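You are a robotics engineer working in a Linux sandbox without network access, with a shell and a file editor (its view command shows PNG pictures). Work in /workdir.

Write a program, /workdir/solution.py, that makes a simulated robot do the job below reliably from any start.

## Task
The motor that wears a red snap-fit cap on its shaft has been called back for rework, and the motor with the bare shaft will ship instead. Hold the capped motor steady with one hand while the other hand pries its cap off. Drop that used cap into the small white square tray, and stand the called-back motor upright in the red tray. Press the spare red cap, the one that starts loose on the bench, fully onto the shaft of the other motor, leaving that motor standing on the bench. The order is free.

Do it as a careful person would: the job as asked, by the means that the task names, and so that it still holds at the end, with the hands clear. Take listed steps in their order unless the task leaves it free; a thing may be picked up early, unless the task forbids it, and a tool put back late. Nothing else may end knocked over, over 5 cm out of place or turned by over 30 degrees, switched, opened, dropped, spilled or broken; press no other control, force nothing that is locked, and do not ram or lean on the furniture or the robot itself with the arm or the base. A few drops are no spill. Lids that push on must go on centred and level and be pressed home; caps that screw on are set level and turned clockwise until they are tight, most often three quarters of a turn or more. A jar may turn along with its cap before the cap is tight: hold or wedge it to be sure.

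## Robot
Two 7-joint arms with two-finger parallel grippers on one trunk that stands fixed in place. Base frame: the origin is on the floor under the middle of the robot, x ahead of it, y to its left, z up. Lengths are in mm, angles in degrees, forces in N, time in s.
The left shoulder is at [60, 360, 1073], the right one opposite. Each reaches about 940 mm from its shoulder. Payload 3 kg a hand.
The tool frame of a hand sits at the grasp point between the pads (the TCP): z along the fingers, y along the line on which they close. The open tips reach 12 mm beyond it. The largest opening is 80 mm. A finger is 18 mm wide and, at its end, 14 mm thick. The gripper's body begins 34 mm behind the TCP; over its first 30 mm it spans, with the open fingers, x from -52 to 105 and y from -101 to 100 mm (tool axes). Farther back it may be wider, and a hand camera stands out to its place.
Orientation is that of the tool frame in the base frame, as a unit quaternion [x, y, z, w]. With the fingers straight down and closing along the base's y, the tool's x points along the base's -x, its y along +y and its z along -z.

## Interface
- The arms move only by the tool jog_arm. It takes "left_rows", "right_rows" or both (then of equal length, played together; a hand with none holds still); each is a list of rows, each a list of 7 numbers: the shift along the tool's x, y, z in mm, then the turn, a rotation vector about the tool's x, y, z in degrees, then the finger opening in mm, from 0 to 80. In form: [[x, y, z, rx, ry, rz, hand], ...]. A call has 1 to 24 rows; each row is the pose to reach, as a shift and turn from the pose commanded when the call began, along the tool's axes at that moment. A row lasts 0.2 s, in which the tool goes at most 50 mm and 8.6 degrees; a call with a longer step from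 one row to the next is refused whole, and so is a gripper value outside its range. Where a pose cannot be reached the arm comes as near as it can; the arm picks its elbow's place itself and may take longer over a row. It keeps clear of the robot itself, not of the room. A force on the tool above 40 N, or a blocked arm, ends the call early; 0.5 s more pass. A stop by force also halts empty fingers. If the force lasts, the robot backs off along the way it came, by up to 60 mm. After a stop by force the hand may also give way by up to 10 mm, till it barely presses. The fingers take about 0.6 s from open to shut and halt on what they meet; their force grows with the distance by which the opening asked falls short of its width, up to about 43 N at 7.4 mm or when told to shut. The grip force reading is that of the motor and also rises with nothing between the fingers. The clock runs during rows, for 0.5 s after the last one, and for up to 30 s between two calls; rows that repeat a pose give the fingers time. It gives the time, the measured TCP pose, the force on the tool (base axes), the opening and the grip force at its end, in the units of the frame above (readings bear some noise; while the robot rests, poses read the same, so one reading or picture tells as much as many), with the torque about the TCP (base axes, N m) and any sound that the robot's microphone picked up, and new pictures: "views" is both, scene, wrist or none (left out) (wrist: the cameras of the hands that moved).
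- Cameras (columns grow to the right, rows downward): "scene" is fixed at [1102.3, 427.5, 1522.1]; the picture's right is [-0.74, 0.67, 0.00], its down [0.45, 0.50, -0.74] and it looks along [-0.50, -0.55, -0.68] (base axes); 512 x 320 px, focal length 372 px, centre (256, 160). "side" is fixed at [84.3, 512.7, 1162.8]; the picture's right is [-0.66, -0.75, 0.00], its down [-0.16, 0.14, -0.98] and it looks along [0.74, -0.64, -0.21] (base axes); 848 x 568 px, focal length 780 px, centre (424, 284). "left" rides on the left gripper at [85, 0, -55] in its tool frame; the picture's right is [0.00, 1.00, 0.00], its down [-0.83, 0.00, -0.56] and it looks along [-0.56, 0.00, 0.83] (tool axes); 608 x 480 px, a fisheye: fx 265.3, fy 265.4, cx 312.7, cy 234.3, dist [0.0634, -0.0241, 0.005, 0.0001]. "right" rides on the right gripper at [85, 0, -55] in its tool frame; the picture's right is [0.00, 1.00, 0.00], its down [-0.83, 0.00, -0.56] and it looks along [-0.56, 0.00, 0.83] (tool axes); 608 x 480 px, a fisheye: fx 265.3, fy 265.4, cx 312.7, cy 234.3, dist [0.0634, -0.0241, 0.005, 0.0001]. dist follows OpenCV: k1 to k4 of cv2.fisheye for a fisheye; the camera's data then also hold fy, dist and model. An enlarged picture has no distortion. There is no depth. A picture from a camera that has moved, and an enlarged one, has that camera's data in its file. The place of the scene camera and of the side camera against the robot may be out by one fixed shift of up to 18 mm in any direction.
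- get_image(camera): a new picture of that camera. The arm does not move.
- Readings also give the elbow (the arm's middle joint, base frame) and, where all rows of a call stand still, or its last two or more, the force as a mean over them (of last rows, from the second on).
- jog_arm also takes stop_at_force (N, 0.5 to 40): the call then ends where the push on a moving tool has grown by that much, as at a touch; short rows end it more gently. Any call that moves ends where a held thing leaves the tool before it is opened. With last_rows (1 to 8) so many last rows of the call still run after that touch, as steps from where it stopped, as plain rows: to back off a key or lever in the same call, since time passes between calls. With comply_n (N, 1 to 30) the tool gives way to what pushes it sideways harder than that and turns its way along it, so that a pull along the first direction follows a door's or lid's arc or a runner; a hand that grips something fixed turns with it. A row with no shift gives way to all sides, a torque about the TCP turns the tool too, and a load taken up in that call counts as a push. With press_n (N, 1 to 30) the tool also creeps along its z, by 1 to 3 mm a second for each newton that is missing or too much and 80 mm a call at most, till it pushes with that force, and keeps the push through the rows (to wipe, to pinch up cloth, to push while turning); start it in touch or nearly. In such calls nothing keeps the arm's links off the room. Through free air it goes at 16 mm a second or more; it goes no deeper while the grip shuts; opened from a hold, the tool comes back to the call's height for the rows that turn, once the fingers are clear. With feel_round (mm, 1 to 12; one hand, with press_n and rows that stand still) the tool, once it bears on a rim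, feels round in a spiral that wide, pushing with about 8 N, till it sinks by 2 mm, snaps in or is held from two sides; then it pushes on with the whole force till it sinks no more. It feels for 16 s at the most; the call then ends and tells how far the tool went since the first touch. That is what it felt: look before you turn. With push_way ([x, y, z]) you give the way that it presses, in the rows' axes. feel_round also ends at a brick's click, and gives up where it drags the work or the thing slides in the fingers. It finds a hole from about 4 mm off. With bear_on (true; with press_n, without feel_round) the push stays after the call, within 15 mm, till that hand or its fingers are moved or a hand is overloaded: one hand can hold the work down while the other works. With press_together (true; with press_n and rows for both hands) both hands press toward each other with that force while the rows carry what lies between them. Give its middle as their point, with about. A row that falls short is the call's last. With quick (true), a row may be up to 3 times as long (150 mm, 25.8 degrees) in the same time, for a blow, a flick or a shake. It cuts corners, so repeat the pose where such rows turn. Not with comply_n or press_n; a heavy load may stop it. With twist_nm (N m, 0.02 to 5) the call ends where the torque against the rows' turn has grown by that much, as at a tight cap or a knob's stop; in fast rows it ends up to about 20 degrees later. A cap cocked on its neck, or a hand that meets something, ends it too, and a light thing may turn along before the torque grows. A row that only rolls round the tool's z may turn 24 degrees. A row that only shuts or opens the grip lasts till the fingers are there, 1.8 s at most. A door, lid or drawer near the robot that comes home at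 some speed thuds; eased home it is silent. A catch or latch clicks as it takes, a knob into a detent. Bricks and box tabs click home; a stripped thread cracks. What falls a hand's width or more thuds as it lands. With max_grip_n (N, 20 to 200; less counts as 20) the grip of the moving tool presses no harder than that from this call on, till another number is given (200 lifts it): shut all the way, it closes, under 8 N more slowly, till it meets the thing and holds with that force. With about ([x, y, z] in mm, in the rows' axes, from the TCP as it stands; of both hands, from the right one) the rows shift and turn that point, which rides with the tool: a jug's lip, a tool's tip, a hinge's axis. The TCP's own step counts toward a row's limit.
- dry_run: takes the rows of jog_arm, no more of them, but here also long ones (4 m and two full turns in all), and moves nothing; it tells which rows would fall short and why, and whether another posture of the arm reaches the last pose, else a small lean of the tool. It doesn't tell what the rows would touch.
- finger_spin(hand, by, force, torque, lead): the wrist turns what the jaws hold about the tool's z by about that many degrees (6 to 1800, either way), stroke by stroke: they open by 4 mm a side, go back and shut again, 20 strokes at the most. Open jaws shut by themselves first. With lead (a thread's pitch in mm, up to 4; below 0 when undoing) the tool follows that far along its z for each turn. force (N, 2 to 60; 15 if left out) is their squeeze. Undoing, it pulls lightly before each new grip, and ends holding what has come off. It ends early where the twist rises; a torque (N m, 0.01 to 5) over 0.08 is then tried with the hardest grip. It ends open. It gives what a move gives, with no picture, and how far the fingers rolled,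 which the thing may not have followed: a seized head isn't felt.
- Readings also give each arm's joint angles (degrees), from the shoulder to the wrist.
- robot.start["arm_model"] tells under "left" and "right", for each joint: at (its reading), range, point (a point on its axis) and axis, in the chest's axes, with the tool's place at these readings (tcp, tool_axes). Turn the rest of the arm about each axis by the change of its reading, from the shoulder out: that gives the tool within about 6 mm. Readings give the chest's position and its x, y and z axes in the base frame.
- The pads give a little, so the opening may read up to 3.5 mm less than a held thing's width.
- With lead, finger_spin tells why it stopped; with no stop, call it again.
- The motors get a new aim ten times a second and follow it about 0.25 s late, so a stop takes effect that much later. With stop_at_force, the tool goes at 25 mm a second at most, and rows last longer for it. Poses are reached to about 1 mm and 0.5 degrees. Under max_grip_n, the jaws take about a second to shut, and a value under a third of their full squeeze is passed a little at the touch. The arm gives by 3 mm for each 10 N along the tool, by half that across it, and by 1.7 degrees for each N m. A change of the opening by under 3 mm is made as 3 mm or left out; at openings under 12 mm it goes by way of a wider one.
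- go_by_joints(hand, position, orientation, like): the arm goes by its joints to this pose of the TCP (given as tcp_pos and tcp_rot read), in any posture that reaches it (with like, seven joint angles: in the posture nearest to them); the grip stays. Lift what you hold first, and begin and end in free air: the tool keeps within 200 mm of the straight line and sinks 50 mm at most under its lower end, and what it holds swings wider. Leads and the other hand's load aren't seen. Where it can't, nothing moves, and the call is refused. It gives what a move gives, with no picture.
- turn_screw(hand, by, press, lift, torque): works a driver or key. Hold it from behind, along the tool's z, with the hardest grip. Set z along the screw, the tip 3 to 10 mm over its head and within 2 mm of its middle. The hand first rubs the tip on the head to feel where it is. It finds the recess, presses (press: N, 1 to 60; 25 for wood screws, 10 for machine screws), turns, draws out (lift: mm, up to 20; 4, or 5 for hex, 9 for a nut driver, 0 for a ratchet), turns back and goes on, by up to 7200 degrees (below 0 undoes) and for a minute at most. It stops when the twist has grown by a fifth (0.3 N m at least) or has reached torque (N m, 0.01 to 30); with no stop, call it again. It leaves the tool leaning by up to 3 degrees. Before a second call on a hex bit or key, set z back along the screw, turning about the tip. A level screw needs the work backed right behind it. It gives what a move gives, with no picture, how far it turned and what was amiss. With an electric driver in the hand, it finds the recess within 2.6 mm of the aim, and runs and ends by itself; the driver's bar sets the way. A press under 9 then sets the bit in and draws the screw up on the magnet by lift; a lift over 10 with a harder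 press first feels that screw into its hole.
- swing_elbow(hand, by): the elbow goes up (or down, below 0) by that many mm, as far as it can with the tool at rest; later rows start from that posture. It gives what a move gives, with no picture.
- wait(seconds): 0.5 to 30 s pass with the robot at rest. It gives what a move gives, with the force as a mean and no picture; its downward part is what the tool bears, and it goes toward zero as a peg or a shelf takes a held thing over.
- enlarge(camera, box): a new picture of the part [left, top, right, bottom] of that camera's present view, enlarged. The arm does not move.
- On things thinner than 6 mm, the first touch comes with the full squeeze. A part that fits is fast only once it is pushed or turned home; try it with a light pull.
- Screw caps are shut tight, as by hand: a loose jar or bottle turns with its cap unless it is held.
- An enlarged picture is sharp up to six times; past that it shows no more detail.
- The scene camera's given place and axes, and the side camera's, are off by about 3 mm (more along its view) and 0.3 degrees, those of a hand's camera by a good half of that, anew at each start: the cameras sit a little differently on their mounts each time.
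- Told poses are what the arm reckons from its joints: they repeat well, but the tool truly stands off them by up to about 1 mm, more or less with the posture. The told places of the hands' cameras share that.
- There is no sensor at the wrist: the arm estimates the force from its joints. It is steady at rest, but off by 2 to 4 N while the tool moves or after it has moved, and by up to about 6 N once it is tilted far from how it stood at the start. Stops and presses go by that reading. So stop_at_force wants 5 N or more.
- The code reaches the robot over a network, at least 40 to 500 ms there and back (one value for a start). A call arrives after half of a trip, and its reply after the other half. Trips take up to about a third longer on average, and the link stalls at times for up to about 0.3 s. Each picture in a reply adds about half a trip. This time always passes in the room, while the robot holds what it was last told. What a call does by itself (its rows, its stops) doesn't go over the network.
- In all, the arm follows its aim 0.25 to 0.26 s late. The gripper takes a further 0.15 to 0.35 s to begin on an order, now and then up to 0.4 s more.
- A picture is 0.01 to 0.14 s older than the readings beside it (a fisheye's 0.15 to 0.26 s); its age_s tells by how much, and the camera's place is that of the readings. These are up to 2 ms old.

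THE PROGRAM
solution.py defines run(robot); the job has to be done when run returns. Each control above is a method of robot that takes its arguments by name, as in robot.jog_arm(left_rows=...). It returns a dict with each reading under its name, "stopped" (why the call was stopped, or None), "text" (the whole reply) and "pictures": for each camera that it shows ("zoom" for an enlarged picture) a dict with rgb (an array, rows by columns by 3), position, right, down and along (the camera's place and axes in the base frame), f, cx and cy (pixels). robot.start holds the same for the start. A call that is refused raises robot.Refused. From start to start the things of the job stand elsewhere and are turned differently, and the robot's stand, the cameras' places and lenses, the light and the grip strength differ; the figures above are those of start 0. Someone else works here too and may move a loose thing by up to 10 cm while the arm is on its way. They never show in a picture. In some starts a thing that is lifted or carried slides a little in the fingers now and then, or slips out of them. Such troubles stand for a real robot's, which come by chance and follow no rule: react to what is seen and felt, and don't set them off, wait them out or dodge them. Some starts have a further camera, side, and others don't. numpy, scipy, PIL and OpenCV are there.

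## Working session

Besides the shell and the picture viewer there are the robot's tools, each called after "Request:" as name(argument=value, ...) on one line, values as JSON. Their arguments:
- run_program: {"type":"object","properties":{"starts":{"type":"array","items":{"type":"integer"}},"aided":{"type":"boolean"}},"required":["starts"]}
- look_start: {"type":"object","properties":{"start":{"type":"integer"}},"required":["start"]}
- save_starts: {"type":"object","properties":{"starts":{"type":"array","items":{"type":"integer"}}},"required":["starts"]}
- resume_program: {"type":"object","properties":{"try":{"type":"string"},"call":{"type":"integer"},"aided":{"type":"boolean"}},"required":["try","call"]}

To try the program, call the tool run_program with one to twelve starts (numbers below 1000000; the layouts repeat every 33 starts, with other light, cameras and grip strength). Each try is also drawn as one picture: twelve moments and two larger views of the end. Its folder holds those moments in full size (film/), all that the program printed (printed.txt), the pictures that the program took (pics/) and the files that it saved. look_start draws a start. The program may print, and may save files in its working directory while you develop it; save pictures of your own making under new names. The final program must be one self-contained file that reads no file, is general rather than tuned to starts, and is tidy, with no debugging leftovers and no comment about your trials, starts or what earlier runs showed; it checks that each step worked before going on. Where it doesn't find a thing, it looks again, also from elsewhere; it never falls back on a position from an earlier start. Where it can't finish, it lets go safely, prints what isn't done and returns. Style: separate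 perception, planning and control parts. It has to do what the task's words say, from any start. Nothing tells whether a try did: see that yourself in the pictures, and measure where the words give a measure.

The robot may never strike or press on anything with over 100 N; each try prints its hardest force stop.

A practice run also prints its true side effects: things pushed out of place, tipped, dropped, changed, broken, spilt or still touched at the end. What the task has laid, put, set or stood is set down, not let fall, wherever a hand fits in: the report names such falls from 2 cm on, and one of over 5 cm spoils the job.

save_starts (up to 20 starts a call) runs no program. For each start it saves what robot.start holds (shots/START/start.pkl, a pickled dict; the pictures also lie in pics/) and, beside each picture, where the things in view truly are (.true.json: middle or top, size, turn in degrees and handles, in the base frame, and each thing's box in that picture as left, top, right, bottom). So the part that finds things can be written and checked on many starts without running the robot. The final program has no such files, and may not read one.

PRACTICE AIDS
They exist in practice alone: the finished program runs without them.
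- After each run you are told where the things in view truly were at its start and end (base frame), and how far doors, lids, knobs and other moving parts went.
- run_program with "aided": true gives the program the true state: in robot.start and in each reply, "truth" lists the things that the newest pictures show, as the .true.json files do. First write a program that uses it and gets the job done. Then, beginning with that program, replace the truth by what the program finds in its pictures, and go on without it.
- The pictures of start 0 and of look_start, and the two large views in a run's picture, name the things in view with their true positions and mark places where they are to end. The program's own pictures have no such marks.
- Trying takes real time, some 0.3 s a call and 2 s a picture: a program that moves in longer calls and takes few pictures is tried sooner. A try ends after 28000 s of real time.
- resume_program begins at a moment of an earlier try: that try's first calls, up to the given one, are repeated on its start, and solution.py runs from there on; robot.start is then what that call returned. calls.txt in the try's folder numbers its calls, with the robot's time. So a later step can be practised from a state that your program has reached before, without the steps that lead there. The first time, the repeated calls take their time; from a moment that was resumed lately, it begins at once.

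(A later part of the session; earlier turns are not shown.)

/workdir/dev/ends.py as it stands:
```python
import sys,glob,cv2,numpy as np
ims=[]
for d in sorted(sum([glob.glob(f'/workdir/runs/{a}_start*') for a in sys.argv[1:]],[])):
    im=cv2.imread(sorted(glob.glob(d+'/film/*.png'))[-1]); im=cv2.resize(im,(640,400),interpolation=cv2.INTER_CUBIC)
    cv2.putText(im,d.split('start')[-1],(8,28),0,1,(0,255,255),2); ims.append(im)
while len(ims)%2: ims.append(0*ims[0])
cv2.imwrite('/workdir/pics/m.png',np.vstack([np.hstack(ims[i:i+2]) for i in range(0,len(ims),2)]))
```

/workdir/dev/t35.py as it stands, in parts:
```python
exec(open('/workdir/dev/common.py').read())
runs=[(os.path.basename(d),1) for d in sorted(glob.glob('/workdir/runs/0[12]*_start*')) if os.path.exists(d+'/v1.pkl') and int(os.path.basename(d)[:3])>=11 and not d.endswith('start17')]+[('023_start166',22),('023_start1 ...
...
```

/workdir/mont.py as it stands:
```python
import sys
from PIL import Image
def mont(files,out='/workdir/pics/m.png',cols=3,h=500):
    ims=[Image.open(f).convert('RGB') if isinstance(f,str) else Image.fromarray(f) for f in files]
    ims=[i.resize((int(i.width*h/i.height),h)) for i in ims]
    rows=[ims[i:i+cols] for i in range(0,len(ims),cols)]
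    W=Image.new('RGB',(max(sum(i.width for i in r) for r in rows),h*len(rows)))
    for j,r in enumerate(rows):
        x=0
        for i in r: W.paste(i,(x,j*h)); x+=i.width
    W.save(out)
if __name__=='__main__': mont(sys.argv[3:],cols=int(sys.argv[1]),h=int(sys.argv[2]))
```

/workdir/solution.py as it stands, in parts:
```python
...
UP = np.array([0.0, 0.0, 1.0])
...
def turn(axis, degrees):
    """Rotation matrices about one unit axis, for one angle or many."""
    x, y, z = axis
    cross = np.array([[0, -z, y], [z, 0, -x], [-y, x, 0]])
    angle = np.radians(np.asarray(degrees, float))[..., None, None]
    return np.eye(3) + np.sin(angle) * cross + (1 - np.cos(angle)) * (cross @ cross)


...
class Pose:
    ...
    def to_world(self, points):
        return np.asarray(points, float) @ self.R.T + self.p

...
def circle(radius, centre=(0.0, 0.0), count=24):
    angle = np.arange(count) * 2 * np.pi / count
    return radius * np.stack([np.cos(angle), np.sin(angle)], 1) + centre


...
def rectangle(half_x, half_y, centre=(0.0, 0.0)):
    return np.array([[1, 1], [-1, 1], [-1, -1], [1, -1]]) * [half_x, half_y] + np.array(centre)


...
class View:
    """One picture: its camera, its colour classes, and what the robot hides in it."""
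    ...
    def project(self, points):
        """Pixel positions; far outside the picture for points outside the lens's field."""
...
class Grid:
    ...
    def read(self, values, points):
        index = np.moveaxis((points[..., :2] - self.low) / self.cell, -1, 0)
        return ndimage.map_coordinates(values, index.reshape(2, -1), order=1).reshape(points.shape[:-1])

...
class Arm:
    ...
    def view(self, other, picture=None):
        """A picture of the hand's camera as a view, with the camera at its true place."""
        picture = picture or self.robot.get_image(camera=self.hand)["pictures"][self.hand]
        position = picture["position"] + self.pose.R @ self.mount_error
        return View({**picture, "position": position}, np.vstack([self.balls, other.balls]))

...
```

Request:
run_program(starts=[224,225,226,227,228])

```text
start 224: the program ran to its end; ended at 645 s after 309 calls; force stops 0; side effects: none; picture: runs/042_start224/film.png
truly, at the start (base frame, mm): finished motor middle [729.0, 201.0, 836.0], turned -83.0 degrees; shaft cap middle [728.0, 201.0, 898.0], turned -83.0 degrees; white counting cup middle [732.0, -431.0, 814.0], turned 16.0 degrees; red rework tray top [894.0, 54.0, 798.0], turned -10.0 degrees; finished motor middle [625.0, -72.0, 836.0], turned -78.0 degrees; motor shaft middle [624.0, -72.0, 893.0], turned to 0.0 degrees (shut 0.0, open 360.0); shaft cap middle [847.0, -141.0, 806.0], turned 87.0 degrees; front carton flap middle [650.0, -622.0, 979.0], turned to 143.5 degrees (shut 0.0, open 150.0)
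truly, at the end (base frame, mm): finished motor middle [870.0, 56.0, 840.0], turned -160.0 degrees; shaft cap middle [739.0, -427.0, 806.0], turned 34.0 degrees; white counting cup middle [732.0, -431.0, 814.0], turned 16.0 degrees; red rework tray top [894.0, 54.0, 798.0], turned -10.0 degrees; finished motor middle [625.0, -72.0, 836.0], turned -78.0 degrees; front carton flap middle [650.0, -622.0, 979.0], turned to 143.5 degrees (shut 0.0, open 150.0)
truly, parts that move: motor shaft turns from 0 (shut) to 360 (open) degrees: 0 at the start, -0.2 to 0 on the way, -0 at the end; front carton flap turns from 0 (shut) to 150 (open) degrees: 143.5 at the start, 143.5 to 143.5 on the way, 143.5 at the end; back carton flap turns from 0 (shut) to 150 (open) degrees: 135.3 at the start, 135.3 to 135.3 on the way, 135.3 at the end; packing bench left drawer slides from 0 (shut) to 340 (open) mm: 0 at the start, 0 to 0 on the way, 0 at the end; blow-off box blow button slides from 0 (shut) to 4 (open) mm: -0 at the start, -0 to -0 on the way, -0 at the end; blow-off box power switch turns from 0 (shut) to 90 (open) degrees: 0 at the start, 0 to 0 on the way, 0 at the end; front carton flap turns from 0 (shut) to 150 (open) degrees: 143.5 at the start, 143.5 to 143.5 on the way, 143.5 at the end; front carton flap turns from 0 (shut) to 150 (open) degrees: 128.8 at the start, 128.8 to 128.8 on the way, 128.8 at the end
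Setback: stopped in row 4 (right hand): the held thing left the tool; the commanded pose is now the measured one
Setback: stopped in row 10 (right hand): the held thing left the tool; the commanded pose is now the measured one
Setback: stopped in row 6 (right hand): the held thing left the tool; the commanded pose is now the measured one
Setback: stopped in row 11 (left hand): the held thing left the tool; the commanded pose is now the measured one
The job is done.

start 225: the program ran to its end; ended at 726 s after 323 calls; force stops 0; side effects: none; picture: runs/042_start225/film.png
truly, at the start (base frame, mm): finished motor middle [685.0, 296.0, 833.0], turned -34.0 degrees; shaft cap middle [685.0, 295.0, 895.0], turned -34.0 degrees; white counting cup middle [942.0, -120.0, 811.0], turned -164.0 degrees; red rework tray top [888.0, 173.0, 795.0], turned -176.0 degrees; finished motor middle [705.0, 0.0, 833.0], turned -147.0 degrees; motor shaft middle [705.0, 1.0, 891.0], turned to 0.0 degrees (shut 0.0, open 360.0); blow-off box blow button middle [760.0, 610.0, 845.0], slid to -0.0 (shut 0.0, open 4.0); front carton flap middle [768.0, -514.0, 984.0], turned to 122.4 degrees (shut 0.0, open 150.0); desiccant sachet middle [905.0, 335.0, 795.0]; red rework tray middle [888.0, 173.0, 813.0], turned -176.0 degrees; shaft cap middle [882.0, -10.0, 803.0], turned 96.0 degrees
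truly, at the end (base frame, mm): finished motor middle [896.0, 143.0, 837.0], turned -160.0 degrees; shaft cap middle [912.0, -126.0, 807.0], turned -54.0 degrees; white counting cup middle [942.0, -120.0, 811.0], turned -164.0 degrees; red rework tray top [895.0, 141.0, 795.0], turned -176.0 degrees; finished motor middle [704.0, 0.0, 833.0], turned -147.0 degrees; front carton flap middle [768.0, -514.0, 984.0], turned to 122.4 degrees (shut 0.0, open 150.0)
truly, parts that move: motor shaft turns from 0 (shut) to 360 (open) degrees: 0 at the start, -7.1 to 0.8 on the way, 0 at the end; blow-off box blow button slides from 0 (shut) to 4 (open) mm: -0 at the start, -0 to -0 on the way, -0 at the end; front carton flap turns from 0 (shut) to 150 (open) degrees: 122.4 at the start, 122.4 to 122.4 on the way, 122.4 at the end; back carton flap turns from 0 (shut) to 150 (open) degrees: 131.2 at the start, 131.2 to 131.2 on the way, 131.2 at the end; packing bench left drawer slides from 0 (shut) to 340 (open) mm: 0 at the start, 0 to 0 on the way, 0 at the end; blow-off box power switch turns from 0 (shut) to 90 (open) degrees: 0 at the start, 0 to 0 on the way, 0 at the end; front carton flap turns from 0 (shut) to 150 (open) degrees: 122.4 at the start, 122.4 to 122.4 on the way, 122.4 at the end; front carton flap turns from 0 (shut) to 150 (open) degrees: 139 at the start, 139 to 139 on the way, 139 at the end
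Setback: the left hand fell short by 9 mm
Setback: the left hand fell short by 8 mm
Setback: found no way to bring the called-back motor to its place
Setback: stopped in row 11 (right hand): the held thing left the tool; the commanded pose is now the measured one
The job is done.

start 226: the program ran to its end; ended at 404 s after 164 calls; force stops 0; side effects: none; picture: runs/042_start226/film.png
truly, at the start (base frame, mm): finished motor middle [573.0, -391.0, 849.0], turned 64.0 degrees; shaft cap middle [574.0, -391.0, 911.0], turned 64.0 degrees; white counting cup middle [454.0, -707.0, 827.0], turned 144.0 degrees; red rework tray top [713.0, -564.0, 811.0], turned 125.0 degrees; finished motor middle [410.0, -444.0, 849.0], turned 154.0 degrees; motor shaft middle [410.0, -443.0, 906.0], turned to -0.0 degrees (shut 0.0, open 360.0); blow-off box blow button middle [937.0, -144.0, 861.0], slid to -0.0 (shut 0.0, open 4.0); blow-off box power switch middle [988.0, -79.0, 861.0], turned to 0.0 degrees (shut 0.0, open 90.0)
truly, at the end (base frame, mm): finished motor middle [711.0, -566.0, 853.0], turned 95.0 degrees; shaft cap middle [455.0, -699.0, 818.0], turned -170.0 degrees; white counting cup middle [454.0, -707.0, 827.0], turned 144.0 degrees; red rework tray top [713.0, -564.0, 811.0], turned 125.0 degrees; finished motor middle [410.0, -444.0, 849.0], turned 154.0 degrees; shaft cap middle [411.0, -443.0, 911.0], turned -15.0 degrees; motor shaft middle [411.0, -443.0, 906.0], turned to -0.0 degrees (shut 0.0, open 360.0); motor shaft middle [712.0, -566.0, 910.0], turned to -0.0 degrees (shut 0.0, open 360.0); front carton flap middle [97.0, -891.0, 999.0], turned to 122.8 degrees (shut 0.0, open 150.0)
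truly, parts that move: motor shaft turns from 0 (shut) to 360 (open) degrees: -0 at the start, -0 to -0 on the way, -0 at the end; blow-off box blow button slides from 0 (shut) to 4 (open) mm: -0 at the start, -0 to -0 on the way, -0 at the end; blow-off box power switch turns from 0 (shut) to 90 (open) degrees: 0 at the start, 0 to 0 on the way, 0 at the end; back carton flap turns from 0 (shut) to 150 (open) degrees: 146 at the start, 146 to 146 on the way, 146 at the end; front carton flap turns from 0 (shut) to 150 (open) degrees: 124.1 at the start, 124.1 to 124.1 on the way, 124.1 at the end; front carton flap turns from 0 (shut) to 150 (open) degrees: 122.8 at the start, 122.8 to 122.8 on the way, 122.8 at the end; back carton flap turns from 0 (shut) to 150 (open) degrees: 142.1 at the start, 142.1 to 142.1 on the way, 142.1 at the end; packing bench left drawer slides from 0 (shut) to 340 (open) mm: 0 at the start, 0 to 0 on the way, 0 at the end
The job is done.

start 227: the program ran to its end; ended at 455 s after 189 calls; force stops 0; side effects: none; picture: runs/042_start227/film.png
truly, at the start (base frame, mm): finished motor middle [782.0, 399.0, 842.0], turned -80.0 degrees; shaft cap middle [781.0, 399.0, 904.0], turned -80.0 degrees; white counting cup middle [778.0, -35.0, 820.0], turned 2.0 degrees; red rework tray top [890.0, 267.0, 804.0], turned -174.0 degrees; finished motor middle [715.0, 88.0, 842.0], turned -81.0 degrees; motor shaft middle [714.0, 88.0, 900.0], turned to 0.0 degrees (shut 0.0, open 360.0); front carton flap middle [768.0, -450.0, 986.0], turned to 141.8 degrees (shut 0.0, open 150.0); back carton flap middle [929.0, -432.0, 992.0], turned to 125.8 degrees (shut 0.0, open 150.0); shipping carton middle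 [851.0, -441.0, 882.0], turned -83.0 degrees; shaft cap middle [884.0, 56.0, 812.0], turned 97.0 degrees
truly, at the end (base frame, mm): finished motor middle [865.0, 262.0, 846.0], turned 156.0 degrees; shaft cap middle [783.0, -61.0, 812.0], turned -172.0 degrees; white counting cup middle [778.0, -35.0, 820.0], turned 2.0 degrees; finished motor middle [715.0, 88.0, 842.0], turned -81.0 degrees; front carton flap middle [768.0, -450.0, 986.0], turned to 141.8 degrees (shut 0.0, open 150.0)
truly, parts that move: motor shaft turns from 0 (shut) to 360 (open) degrees: 0 at the start, 0 to 0 on the way, 0 at the end; front carton flap turns from 0 (shut) to 150 (open) degrees: 141.8 at the start, 141.8 to 141.8 on the way, 141.8 at the end; back carton flap turns from 0 (shut) to 150 (open) degrees: 125.8 at the start, 125.8 to 125.8 on the way, 125.8 at the end; packing bench left drawer slides from 0 (shut) to 340 (open) mm: 0 at the start, 0 to 0 on the way, 0 at the end; front carton flap turns from 0 (shut) to 150 (open) degrees: 141.8 at the start, 141.8 to 141.8 on the way, 141.8 at the end; front carton flap turns from 0 (shut) to 150 (open) degrees: 142.2 at the start, 142.2 to 142.2 on the way, 142.2 at the end; blow-off box blow button slides from 0 (shut) to 4 (open) mm: -0 at the start, -0 to -0 on the way, -0 at the end; blow-off box power switch turns from 0 (shut) to 90 (open) degrees: 0 at the start, 0 to 0 on the way, 0 at the end
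Setback: stopped in row 8 (left hand): the held thing left the tool; the commanded pose is now the measured one
The job is done.

start 228: the program ran to its end; ended at 333 s after 135 calls; force stops 0; side effects: none; picture: runs/042_start228/film.png
truly, at the start (base frame, mm): finished motor middle [741.0, 150.0, 844.0], turned 102.0 degrees; shaft cap middle [742.0, 150.0, 906.0], turned 102.0 degrees; white counting cup middle [599.0, -501.0, 822.0], turned -90.0 degrees; red rework tray top [796.0, -28.0, 806.0], turned -9.0 degrees; finished motor middle [643.0, -204.0, 844.0], turned 99.0 degrees; motor shaft middle [644.0, -204.0, 902.0], turned to -0.0 degrees (shut 0.0, open 360.0); red rework tray middle [796.0, -28.0, 824.0], turned -9.0 degrees; front carton flap middle [633.0, -680.0, 995.0], turned to 119.4 degrees (shut 0.0, open 150.0); blow-off box blow button middle [835.0, 426.0, 856.0], slid to -0.0 (shut 0.0, open 4.0); shaft cap middle [838.0, -206.0, 814.0], turned 85.0 degrees
truly, at the end (base frame, mm): finished motor middle [819.0, -32.0, 848.0], turned 81.0 degrees; shaft cap middle [603.0, -509.0, 814.0], turned 51.0 degrees; white counting cup middle [599.0, -501.0, 822.0], turned -90.0 degrees; red rework tray top [796.0, -28.0, 806.0], turned -9.0 degrees; finished motor middle [643.0, -204.0, 844.0], turned 99.0 degrees; front carton flap middle [633.0, -680.0, 995.0], turned to 119.4 degrees (shut 0.0, open 150.0); shipping carton middle [708.0, -687.0, 884.0], turned -95.0 degrees; back carton flap middle [786.0, -693.0, 993.0], turned to 126.5 degrees (shut 0.0, open 150.0)
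truly, parts that move: motor shaft turns from 0 (shut) to 360 (open) degrees: -0 at the start, -0 to -0 on the way, -0 at the end; front carton flap turns from 0 (shut) to 150 (open) degrees: 119.4 at the start, 119.4 to 119.4 on the way, 119.4 at the end; blow-off box blow button slides from 0 (shut) to 4 (open) mm: -0 at the start, -0 to -0 on the way, -0 at the end; back carton flap turns from 0 (shut) to 150 (open) degrees: 126.5 at the start, 126.5 to 126.5 on the way, 126.5 at the end; front carton flap turns from 0 (shut) to 150 (open) degrees: 119.4 at the start, 119.4 to 119.4 on the way, 119.4 at the end; front carton flap turns from 0 (shut) to 150 (open) degrees: 130.1 at the start, 130.1 to 130.1 on the way, 130.1 at the end; packing bench left drawer slides from 0 (shut) to 340 (open) mm: 0 at the start, 0 to 0 on the way, 0 at the end; motor shaft turns from 0 (shut) to 360 (open) degrees: -0 at the start, -0 to -0 on the way, -0 at the end
The job is done.
```

Request:
run_program(starts=[229,230,231,232,233])

```text
start 229: the program ran to its end; ended at 290 s after 140 calls; force stops 0; side effects: none; picture: runs/043_start229/film.png
truly, at the start (base frame, mm): finished motor middle [729.0, 86.0, 846.0], turned 113.0 degrees; shaft cap middle [730.0, 86.0, 908.0], turned 113.0 degrees; white counting cup middle [694.0, -329.0, 824.0], turned 15.0 degrees; red rework tray top [894.0, 42.0, 808.0], turned 179.0 degrees; finished motor middle [730.0, -118.0, 846.0], turned 135.0 degrees; motor shaft middle [731.0, -117.0, 904.0], turned to 0.0 degrees (shut 0.0, open 360.0); front carton flap middle [669.0, -614.0, 992.0], turned to 135.3 degrees (shut 0.0, open 150.0)
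truly, at the end (base frame, mm): finished motor middle [869.0, 42.0, 850.0], turned 104.0 degrees; shaft cap middle [692.0, -317.0, 816.0], turned -132.0 degrees; white counting cup middle [694.0, -329.0, 824.0], turned 15.0 degrees; red rework tray top [894.0, 42.0, 808.0], turned 179.0 degrees; finished motor middle [730.0, -118.0, 846.0], turned 135.0 degrees; front carton flap middle [669.0, -614.0, 992.0], turned to 135.3 degrees (shut 0.0, open 150.0)
truly, parts that move: motor shaft turns from 0 (shut) to 360 (open) degrees: 0 at the start, 0 to 0 on the way, 0 at the end; front carton flap turns from 0 (shut) to 150 (open) degrees: 135.3 at the start, 135.3 to 135.3 on the way, 135.3 at the end; packing bench left drawer slides from 0 (shut) to 340 (open) mm: 0 at the start, 0 to 0 on the way, 0 at the end; blow-off box blow button slides from 0 (shut) to 4 (open) mm: -0 at the start, -0 to -0 on the way, -0 at the end; blow-off box power switch turns from 0 (shut) to 90 (open) degrees: 0 at the start, 0 to 0 on the way, 0 at the end; front carton flap turns from 0 (shut) to 150 (open) degrees: 135.3 at the start, 135.3 to 135.3 on the way, 135.3 at the end; back carton flap turns from 0 (shut) to 150 (open) degrees: 127.8 at the start, 127.8 to 127.8 on the way, 127.8 at the end; front carton flap turns from 0 (shut) to 150 (open) degrees: 135.3 at the start, 135.3 to 135.3 on the way, 135.3 at the end
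The job is done.

start 230: the program ran to its end; ended at 388 s after 157 calls; force stops 0; side effects: none; picture: runs/043_start230/film.png
truly, at the start (base frame, mm): finished motor middle [832.0, 266.0, 848.0], turned -98.0 degrees; shaft cap middle [831.0, 266.0, 910.0], turned -98.0 degrees; white counting cup middle [899.0, -415.0, 826.0], turned -139.0 degrees; red rework tray top [774.0, 39.0, 810.0], turned -100.0 degrees; finished motor middle [809.0, -210.0, 848.0], turned 155.0 degrees; motor shaft middle [810.0, -209.0, 906.0], turned to 0.0 degrees (shut 0.0, open 360.0); front carton flap middle [771.0, -616.0, 996.0], turned to 132.2 degrees (shut 0.0, open 150.0)
truly, at the end (base frame, mm): finished motor middle [776.0, 37.0, 852.0], turned -116.0 degrees; shaft cap middle [891.0, -404.0, 822.0], turned 145.0 degrees; white counting cup middle [899.0, -415.0, 826.0], turned -139.0 degrees; red rework tray top [774.0, 39.0, 810.0], turned -100.0 degrees; finished motor middle [810.0, -210.0, 848.0], turned 155.0 degrees; front carton flap middle [771.0, -616.0, 996.0], turned to 132.2 degrees (shut 0.0, open 150.0)
truly, parts that move: motor shaft turns from 0 (shut) to 360 (open) degrees: 0 at the start, 0 to 0.1 on the way, 0.1 at the end; front carton flap turns from 0 (shut) to 150 (open) degrees: 132.2 at the start, 132.2 to 132.2 on the way, 132.2 at the end; back carton flap turns from 0 (shut) to 150 (open) degrees: 119.9 at the start, 119.9 to 119.9 on the way, 119.9 at the end; blow-off box blow button slides from 0 (shut) to 4 (open) mm: -0 at the start, -0 to -0 on the way, -0 at the end; blow-off box power switch turns from 0 (shut) to 90 (open) degrees: 0 at the start, 0 to 0 on the way, 0 at the end;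 blow-off box guard lid turns from 0 (shut) to 100 (open) degrees: -0 at the start, -0 to -0 on the way, -0 at the end; packing bench left drawer slides from 0 (shut) to 340 (open) mm: 65.8 at the start, 65.8 to 65.8 on the way, 65.8 at the end; front carton flap turns from 0 (shut) to 150 (open) degrees: 132.2 at the start, 132.2 to 132.2 on the way, 132.2 at the end
The job is done.

start 231: the program ran to its end; ended at 540 s after 235 calls; force stops 0; side effects: none; picture: runs/043_start231/film.png
truly, at the start (base frame, mm): finished motor middle [855.0, 176.0, 841.0], turned -110.0 degrees; shaft cap middle [854.0, 176.0, 903.0], turned -110.0 degrees; white counting cup middle [832.0, -357.0, 819.0], turned 105.0 degrees; red rework tray top [858.0, 37.0, 803.0], turned 178.0 degrees; finished motor middle [657.0, 44.0, 841.0], turned 20.0 degrees; motor shaft middle [657.0, 43.0, 899.0], turned to 0.0 degrees (shut 0.0, open 360.0); front carton flap middle [698.0, -605.0, 991.0], turned to 125.9 degrees (shut 0.0, open 150.0); shipping carton middle [776.0, -608.0, 881.0], turned -92.0 degrees; shaft cap middle [886.0, -122.0, 811.0], turned 88.0 degrees; back carton flap middle [854.0, -611.0, 990.0], turned to 126.7 degrees (shut 0.0, open 150.0); red rework tray middle [858.0, 37.0, 821.0], turned 178.0 degrees
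truly, at the end (base frame, mm): finished motor middle [859.0, 37.0, 845.0], turned -62.0 degrees; shaft cap middle [829.0, -356.0, 811.0], turned -128.0 degrees; white counting cup middle [832.0, -357.0, 819.0], turned 105.0 degrees; red rework tray top [858.0, 37.0, 803.0], turned 178.0 degrees; finished motor middle [657.0, 44.0, 841.0], turned 20.0 degrees; front carton flap middle [698.0, -605.0, 991.0], turned to 125.9 degrees (shut 0.0, open 150.0)
truly, parts that move: motor shaft turns from 0 (shut) to 360 (open) degrees: 0 at the start, 0 to 0.8 on the way, 0.8 at the end; front carton flap turns from 0 (shut) to 150 (open) degrees: 125.9 at the start, 125.9 to 125.9 on the way, 125.9 at the end; back carton flap turns from 0 (shut) to 150 (open) degrees: 126.7 at the start, 126.7 to 126.7 on the way, 126.7 at the end; packing bench left drawer slides from 0 (shut) to 340 (open) mm: 0 at the start, 0 to 0 on the way, 0 at the end; blow-off box blow button slides from 0 (shut) to 4 (open) mm: -0 at the start, -0 to -0 on the way, -0 at the end; blow-off box power switch turns from 0 (shut) to 90 (open) degrees: 0 at the start, 0 to 0 on the way, 0 at the end; front carton flap turns from 0 (shut) to 150 (open) degrees: 125.9 at the start, 125.9 to 125.9 on the way, 125.9 at the end; front carton flap turns from 0 (shut) to 150 (open) degrees: 121.9 at the start, 121.9 to 121.9 on the way, 121.9 at the end
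Setback: stopped in row 5 (right hand): the held thing left the tool; the commanded pose is now the measured one
Setback: stopped in row 7 (left hand): the held thing left the tool; the commanded pose is now the measured one
The job is done.

start 232: the program ran to its end; ended at 354 s after 160 calls; force stops 0; side effects: none; picture: runs/043_start232/film.png
truly, at the start (base frame, mm): finished motor middle [879.0, 169.0, 847.0], turned 22.0 degrees; shaft cap middle [879.0, 168.0, 909.0], turned 22.0 degrees; white counting cup middle [816.0, -354.0, 825.0], turned -175.0 degrees; red rework tray top [904.0, -24.0, 809.0], turned 48.0 degrees; finished motor middle [693.0, -154.0, 847.0], turned -89.0 degrees; motor shaft middle [692.0, -154.0, 905.0], turned to -0.0 degrees (shut 0.0, open 360.0); shaft cap middle [884.0, -185.0, 818.0], turned 87.0 degrees; front carton flap middle [691.0, -665.0, 998.0], turned to 121.6 degrees (shut 0.0, open 150.0)
truly, at the end (base frame, mm): finished motor middle [887.0, -42.0, 851.0], turned 18.0 degrees; shaft cap middle [820.0, -345.0, 817.0], turned 25.0 degrees; white counting cup middle [816.0, -354.0, 825.0], turned -175.0 degrees; red rework tray top [904.0, -24.0, 809.0], turned 48.0 degrees; finished motor middle [693.0, -155.0, 847.0], turned -89.0 degrees; front carton flap middle [691.0, -665.0, 998.0], turned to 121.6 degrees (shut 0.0, open 150.0)
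truly, parts that move: motor shaft turns from 0 (shut) to 360 (open) degrees: -0 at the start, -0 to -0 on the way, -0 at the end; front carton flap turns from 0 (shut) to 150 (open) degrees: 121.6 at the start, 121.6 to 121.6 on the way, 121.6 at the end; back carton flap turns from 0 (shut) to 150 (open) degrees: 125.8 at the start, 125.8 to 125.8 on the way, 125.8 at the end; packing bench left drawer slides from 0 (shut) to 340 (open) mm: 41.6 at the start, 41.6 to 41.6 on the way, 41.6 at the end; blow-off box blow button slides from 0 (shut) to 4 (open) mm: -0 at the start, -0 to -0 on the way, -0 at the end; blow-off box power switch turns from 0 (shut) to 90 (open) degrees: 0 at the start, 0 to 0 on the way, 0 at the end; blow-off box guard lid turns from 0 (shut) to 100 (open) degrees: -0 at the start, -0 to -0 on the way, -0 at the end; front carton flap turns from 0 (shut) to 150 (open) degrees: 121.6 at the start, 121.6 to 121.6 on the way, 121.6 at the end
The job is done.

start 233: the program ran to its end; ended at 298 s after 132 calls; force stops 0; side effects: none; picture: runs/043_start233/film.png
truly, at the start (base frame, mm): finished motor middle [675.0, 180.0, 844.0], turned -153.0 degrees; shaft cap middle [674.0, 180.0, 906.0], turned -153.0 degrees; white counting cup middle [731.0, -182.0, 822.0], turned -73.0 degrees; red rework tray top [862.0, 157.0, 806.0], turned 4.0 degrees; finished motor middle [663.0, 36.0, 844.0], turned -125.0 degrees; motor shaft middle [662.0, 37.0, 902.0], turned to -0.0 degrees (shut 0.0, open 360.0); front carton flap middle [690.0, -542.0, 986.0], turned to 145.4 degrees (shut 0.0, open 150.0); shaft cap middle [821.0, -38.0, 814.0], turned 95.0 degrees; back carton flap middle [852.0, -528.0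, 994.0], turned to 124.2 degrees (shut 0.0, open 150.0); shipping carton middle [775.0, -534.0, 884.0], turned -85.0 degrees
truly, at the end (base frame, mm): finished motor middle [863.0, 159.0, 848.0], turned -86.0 degrees; shaft cap middle [729.0, -175.0, 814.0], turned -137.0 degrees; white counting cup middle [731.0, -182.0, 822.0], turned -73.0 degrees; finished motor middle [663.0, 36.0, 844.0], turned -125.0 degrees; front carton flap middle [690.0, -542.0, 986.0], turned to 145.4 degrees (shut 0.0, open 150.0); blow-off box power switch middle [695.0, 664.0, 856.0], turned to 0.0 degrees (shut 0.0, open 90.0); blow-off box blow button middle [709.0, 583.0, 856.0], slid to -0.0 (shut 0.0, open 4.0); blow-off box guard lid middle [655.0, 860.0, 936.0], turned to -0.0 degrees (shut 0.0, open 100.0)
truly, parts that move: motor shaft turns from 0 (shut) to 360 (open) degrees: -0 at the start, -0 to 1.3 on the way, 1.3 at the end; front carton flap turns from 0 (shut) to 150 (open) degrees: 145.4 at the start, 145.4 to 145.4 on the way, 145.4 at the end; back carton flap turns from 0 (shut) to 150 (open) degrees: 124.2 at the start, 124.2 to 124.2 on the way, 124.2 at the end; blow-off box blow button slides from 0 (shut) to 4 (open) mm: -0 at the start, -0 to -0 on the way, -0 at the end; packing bench left drawer slides from 0 (shut) to 340 (open) mm: 0 at the start, 0 to 0 on the way, 0 at the end; blow-off box power switch turns from 0 (shut) to 90 (open) degrees: 0 at the start, 0 to 0 on the way, 0 at the end; blow-off box guard lid turns from 0 (shut) to 100 (open) degrees: -0 at the start, -0 to -0 on the way, -0 at the end; front carton flap turns from 0 (shut) to 150 (open) degrees: 145.4 at the start, 145.4 to 145.4 on the way, 145.4 at the end
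The job is done.
```

```bash
cd /workdir && sed -i 's/(640,400)/(480,300)/; s/len(ims)%2/len(ims)%3/; s/ims\[i:i+2\]) for i in range(0,len(ims),2)/ims[i:i+3]) for i in range(0,len(ims),3)/' dev/ends.py && python dev/ends.py 040 041 && cp pics/m.png pics/m2.png && python dev/ends.py 042 043
```

```text
(no output)
```

View /workdir/pics/m2.png

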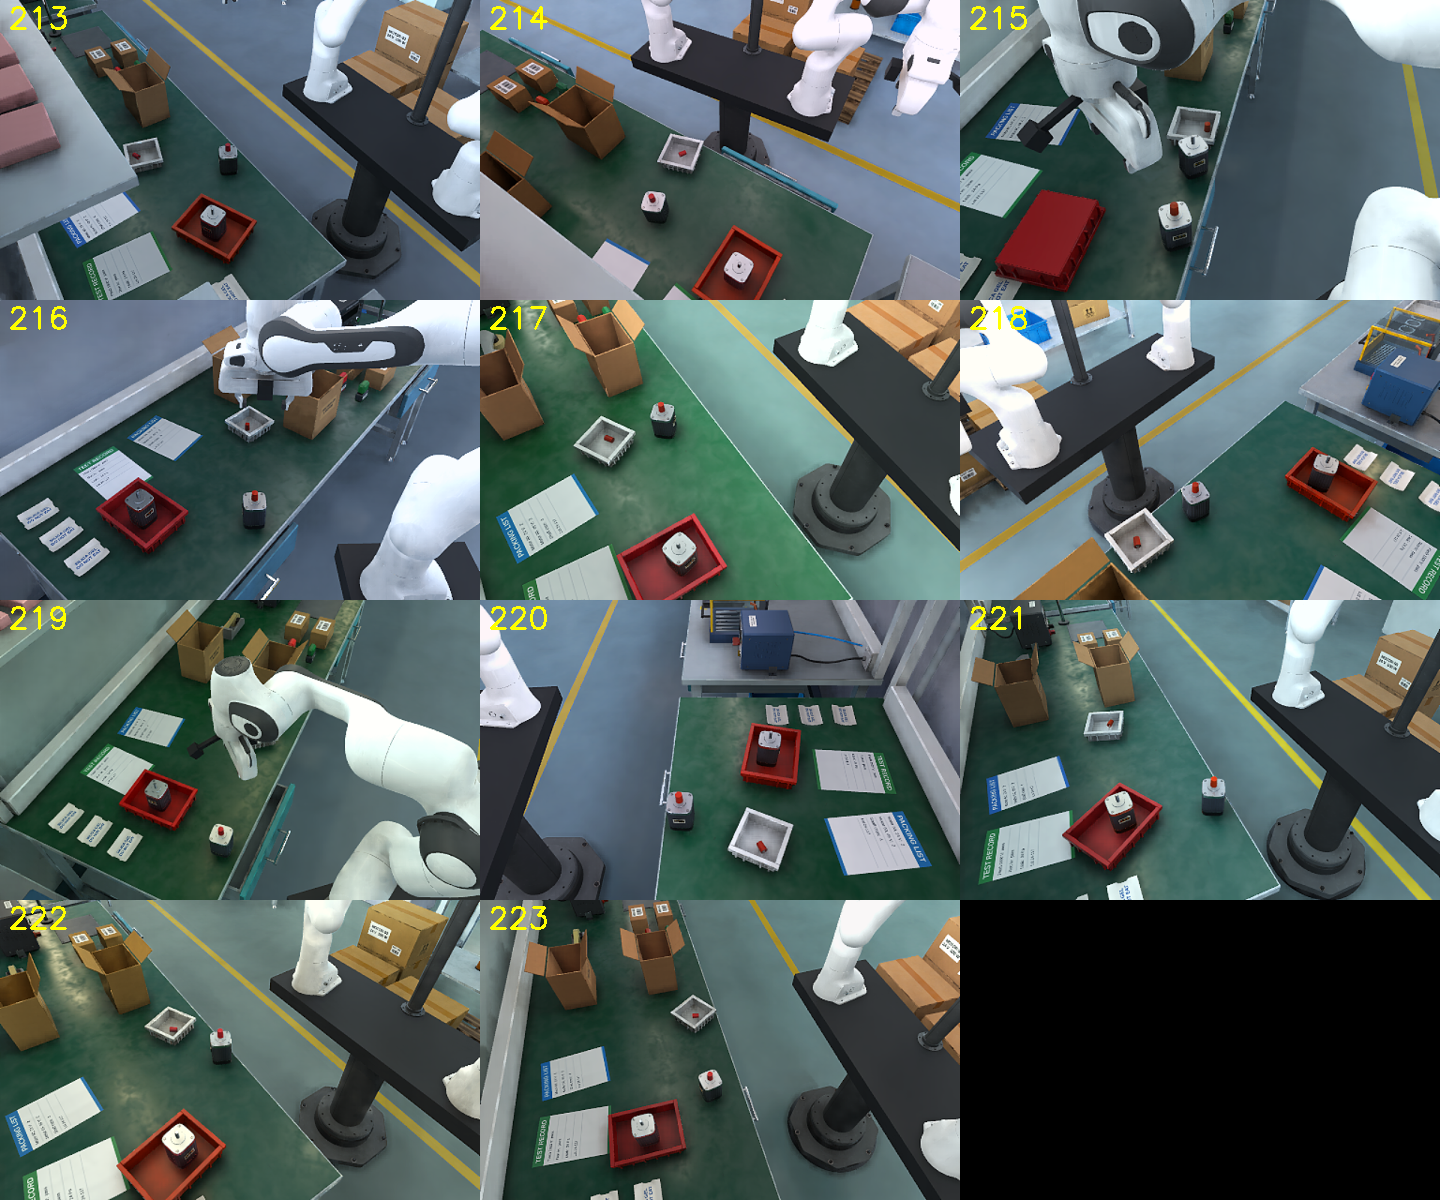

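View /workdir/pics/m.png

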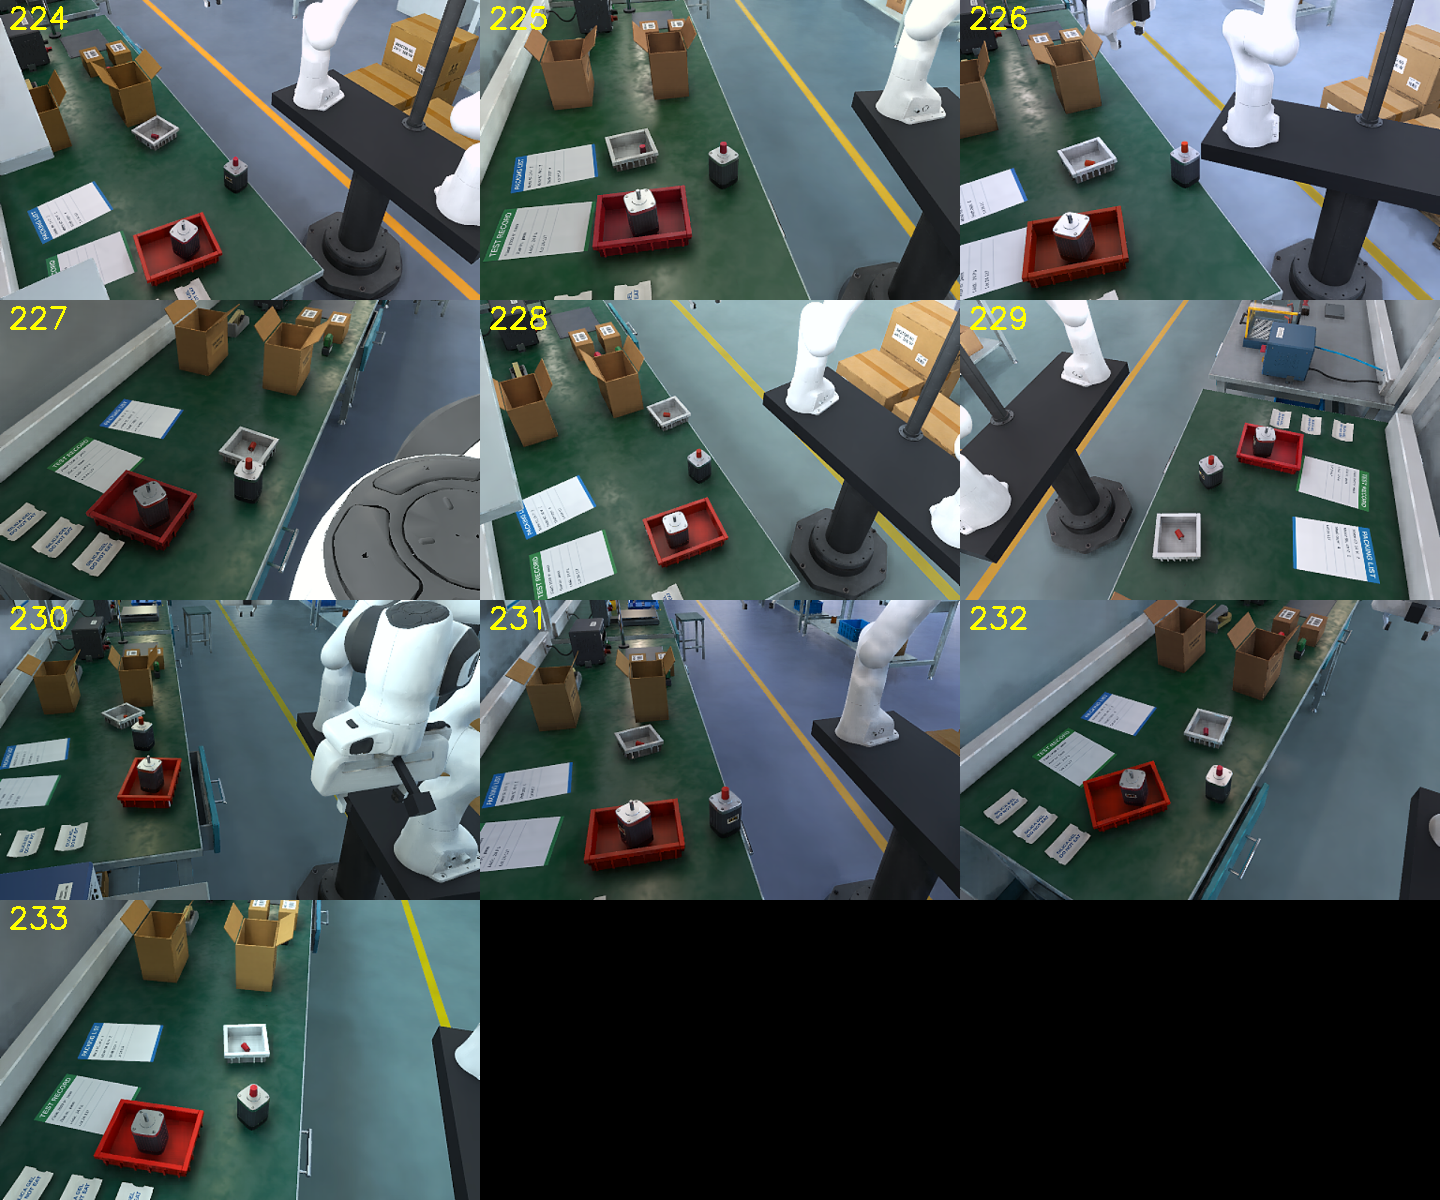

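View /workdir/runs/042_start225/film.png

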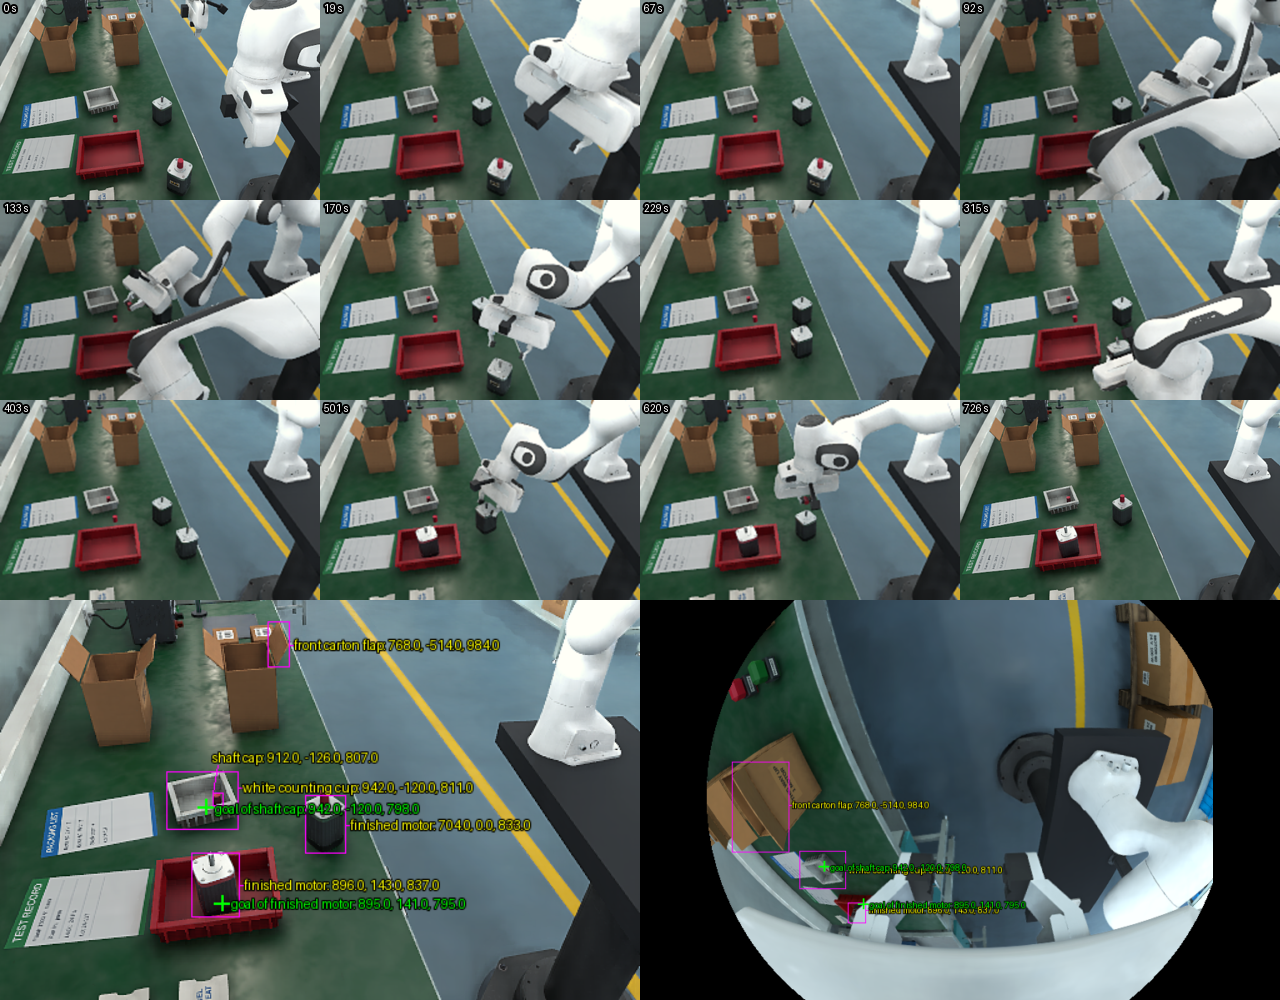

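```bash
cd /workdir && awk '$2>165 && $2<226 {printf "%s:%d:%s ", $1,$2,substr($4,1,3)}' runs/042_start225/calls.txt; python - <<'E'
exec(open('/workdir/dev/common.py').read())
import json
L=[l.split() for l in open('/workdir/runs/042_start225/calls.txt')]
T=[float(l[1]) for l in L if len(l)>3 and l[3] in('get_image','enlarge')]
F=[f for f in sorted(glob.glob('/workdir/runs/042_start225/pics/*.png')) if '/000_' not in f]
ims=[]
for t,f in zip(T,F):
    if 165<t<215 and 'zoom' not in f:
        j=json.load(open(f[:-3]+'json')); im=cv2.imread(f); j['rgb']=im[...,::-1]; v=View(j,np.zeros((0,4))); print(t,np.round(v.eye))
        for p,c in (((888,173,836),(0,255,255)),((895,141,836),(255,255,0))):
            P=Pose(np.array(p,float),turn(UP,-176)).to_world(np.pad(rectangle(100,75),((0,0),(0,1))))
            for q in v.project(P): cv2.circle(im,tuple(int(x) for x in q),5,c,2)
        im=cv2.resize(im[:420,60:560],None,fx=.6,fy=.6); cv2.putText(im,f'{t}',(5,20),0,.6,(255,255,255),2); ims.append(im)
cv2.imwrite('/workdir/pics/m.png',np.hstack(ims[:5]))
E
grep -c "left the tool" runs/03[89]_*/printed.txt runs/04[0-3]_*/printed.txt | grep -v ":0" | sed 's/.*start//; s/.printed.txt//' | tr '\n' ' '; md5sum solution.py runs/043_start233/solution.py
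```

```text
65:166:go_ 66:167:wai 67:167:get 68:169:jog 69:169:get 70:170:enl 71:171:jog 72:175:jog 73:178:jog 74:188:jog 75:189:jog 76:189:get 77:192:jog 78:193:get 79:196:jog 80:204:jog 81:209:jog 82:211:jog 83:212:jog 84:214:go_ 85:216:go_ 86:219:go_ 87:220:wai 88:220:get 89:222:go_ 90:225:go_ 167.4 [ 652.  290. 1094.]
169.6 [ 679.  286. 1004.]
189.4 [ 898.  217. 1024.]
193.0 [ 910.  178. 1021.]
201:2 203:2 210:1 211:1 213:2 215:1 221:2 224:4 225:1 227:1 231:2 1e8291b5013f0382f009f602d529d849  solution.py
1e8291b5013f0382f009f602d529d849  runs/043_start233/solution.py
```

View /workdir/pics/m.png

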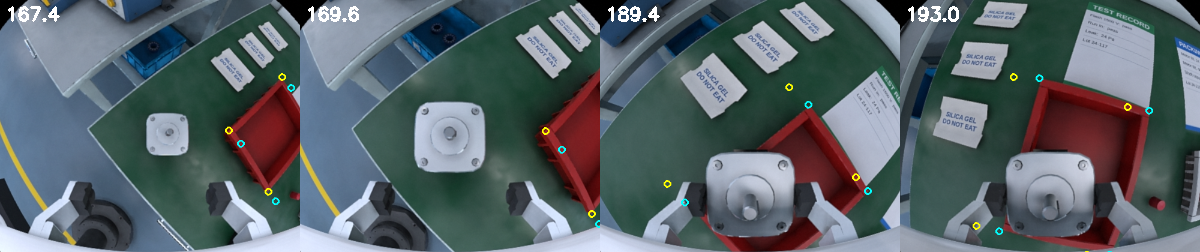

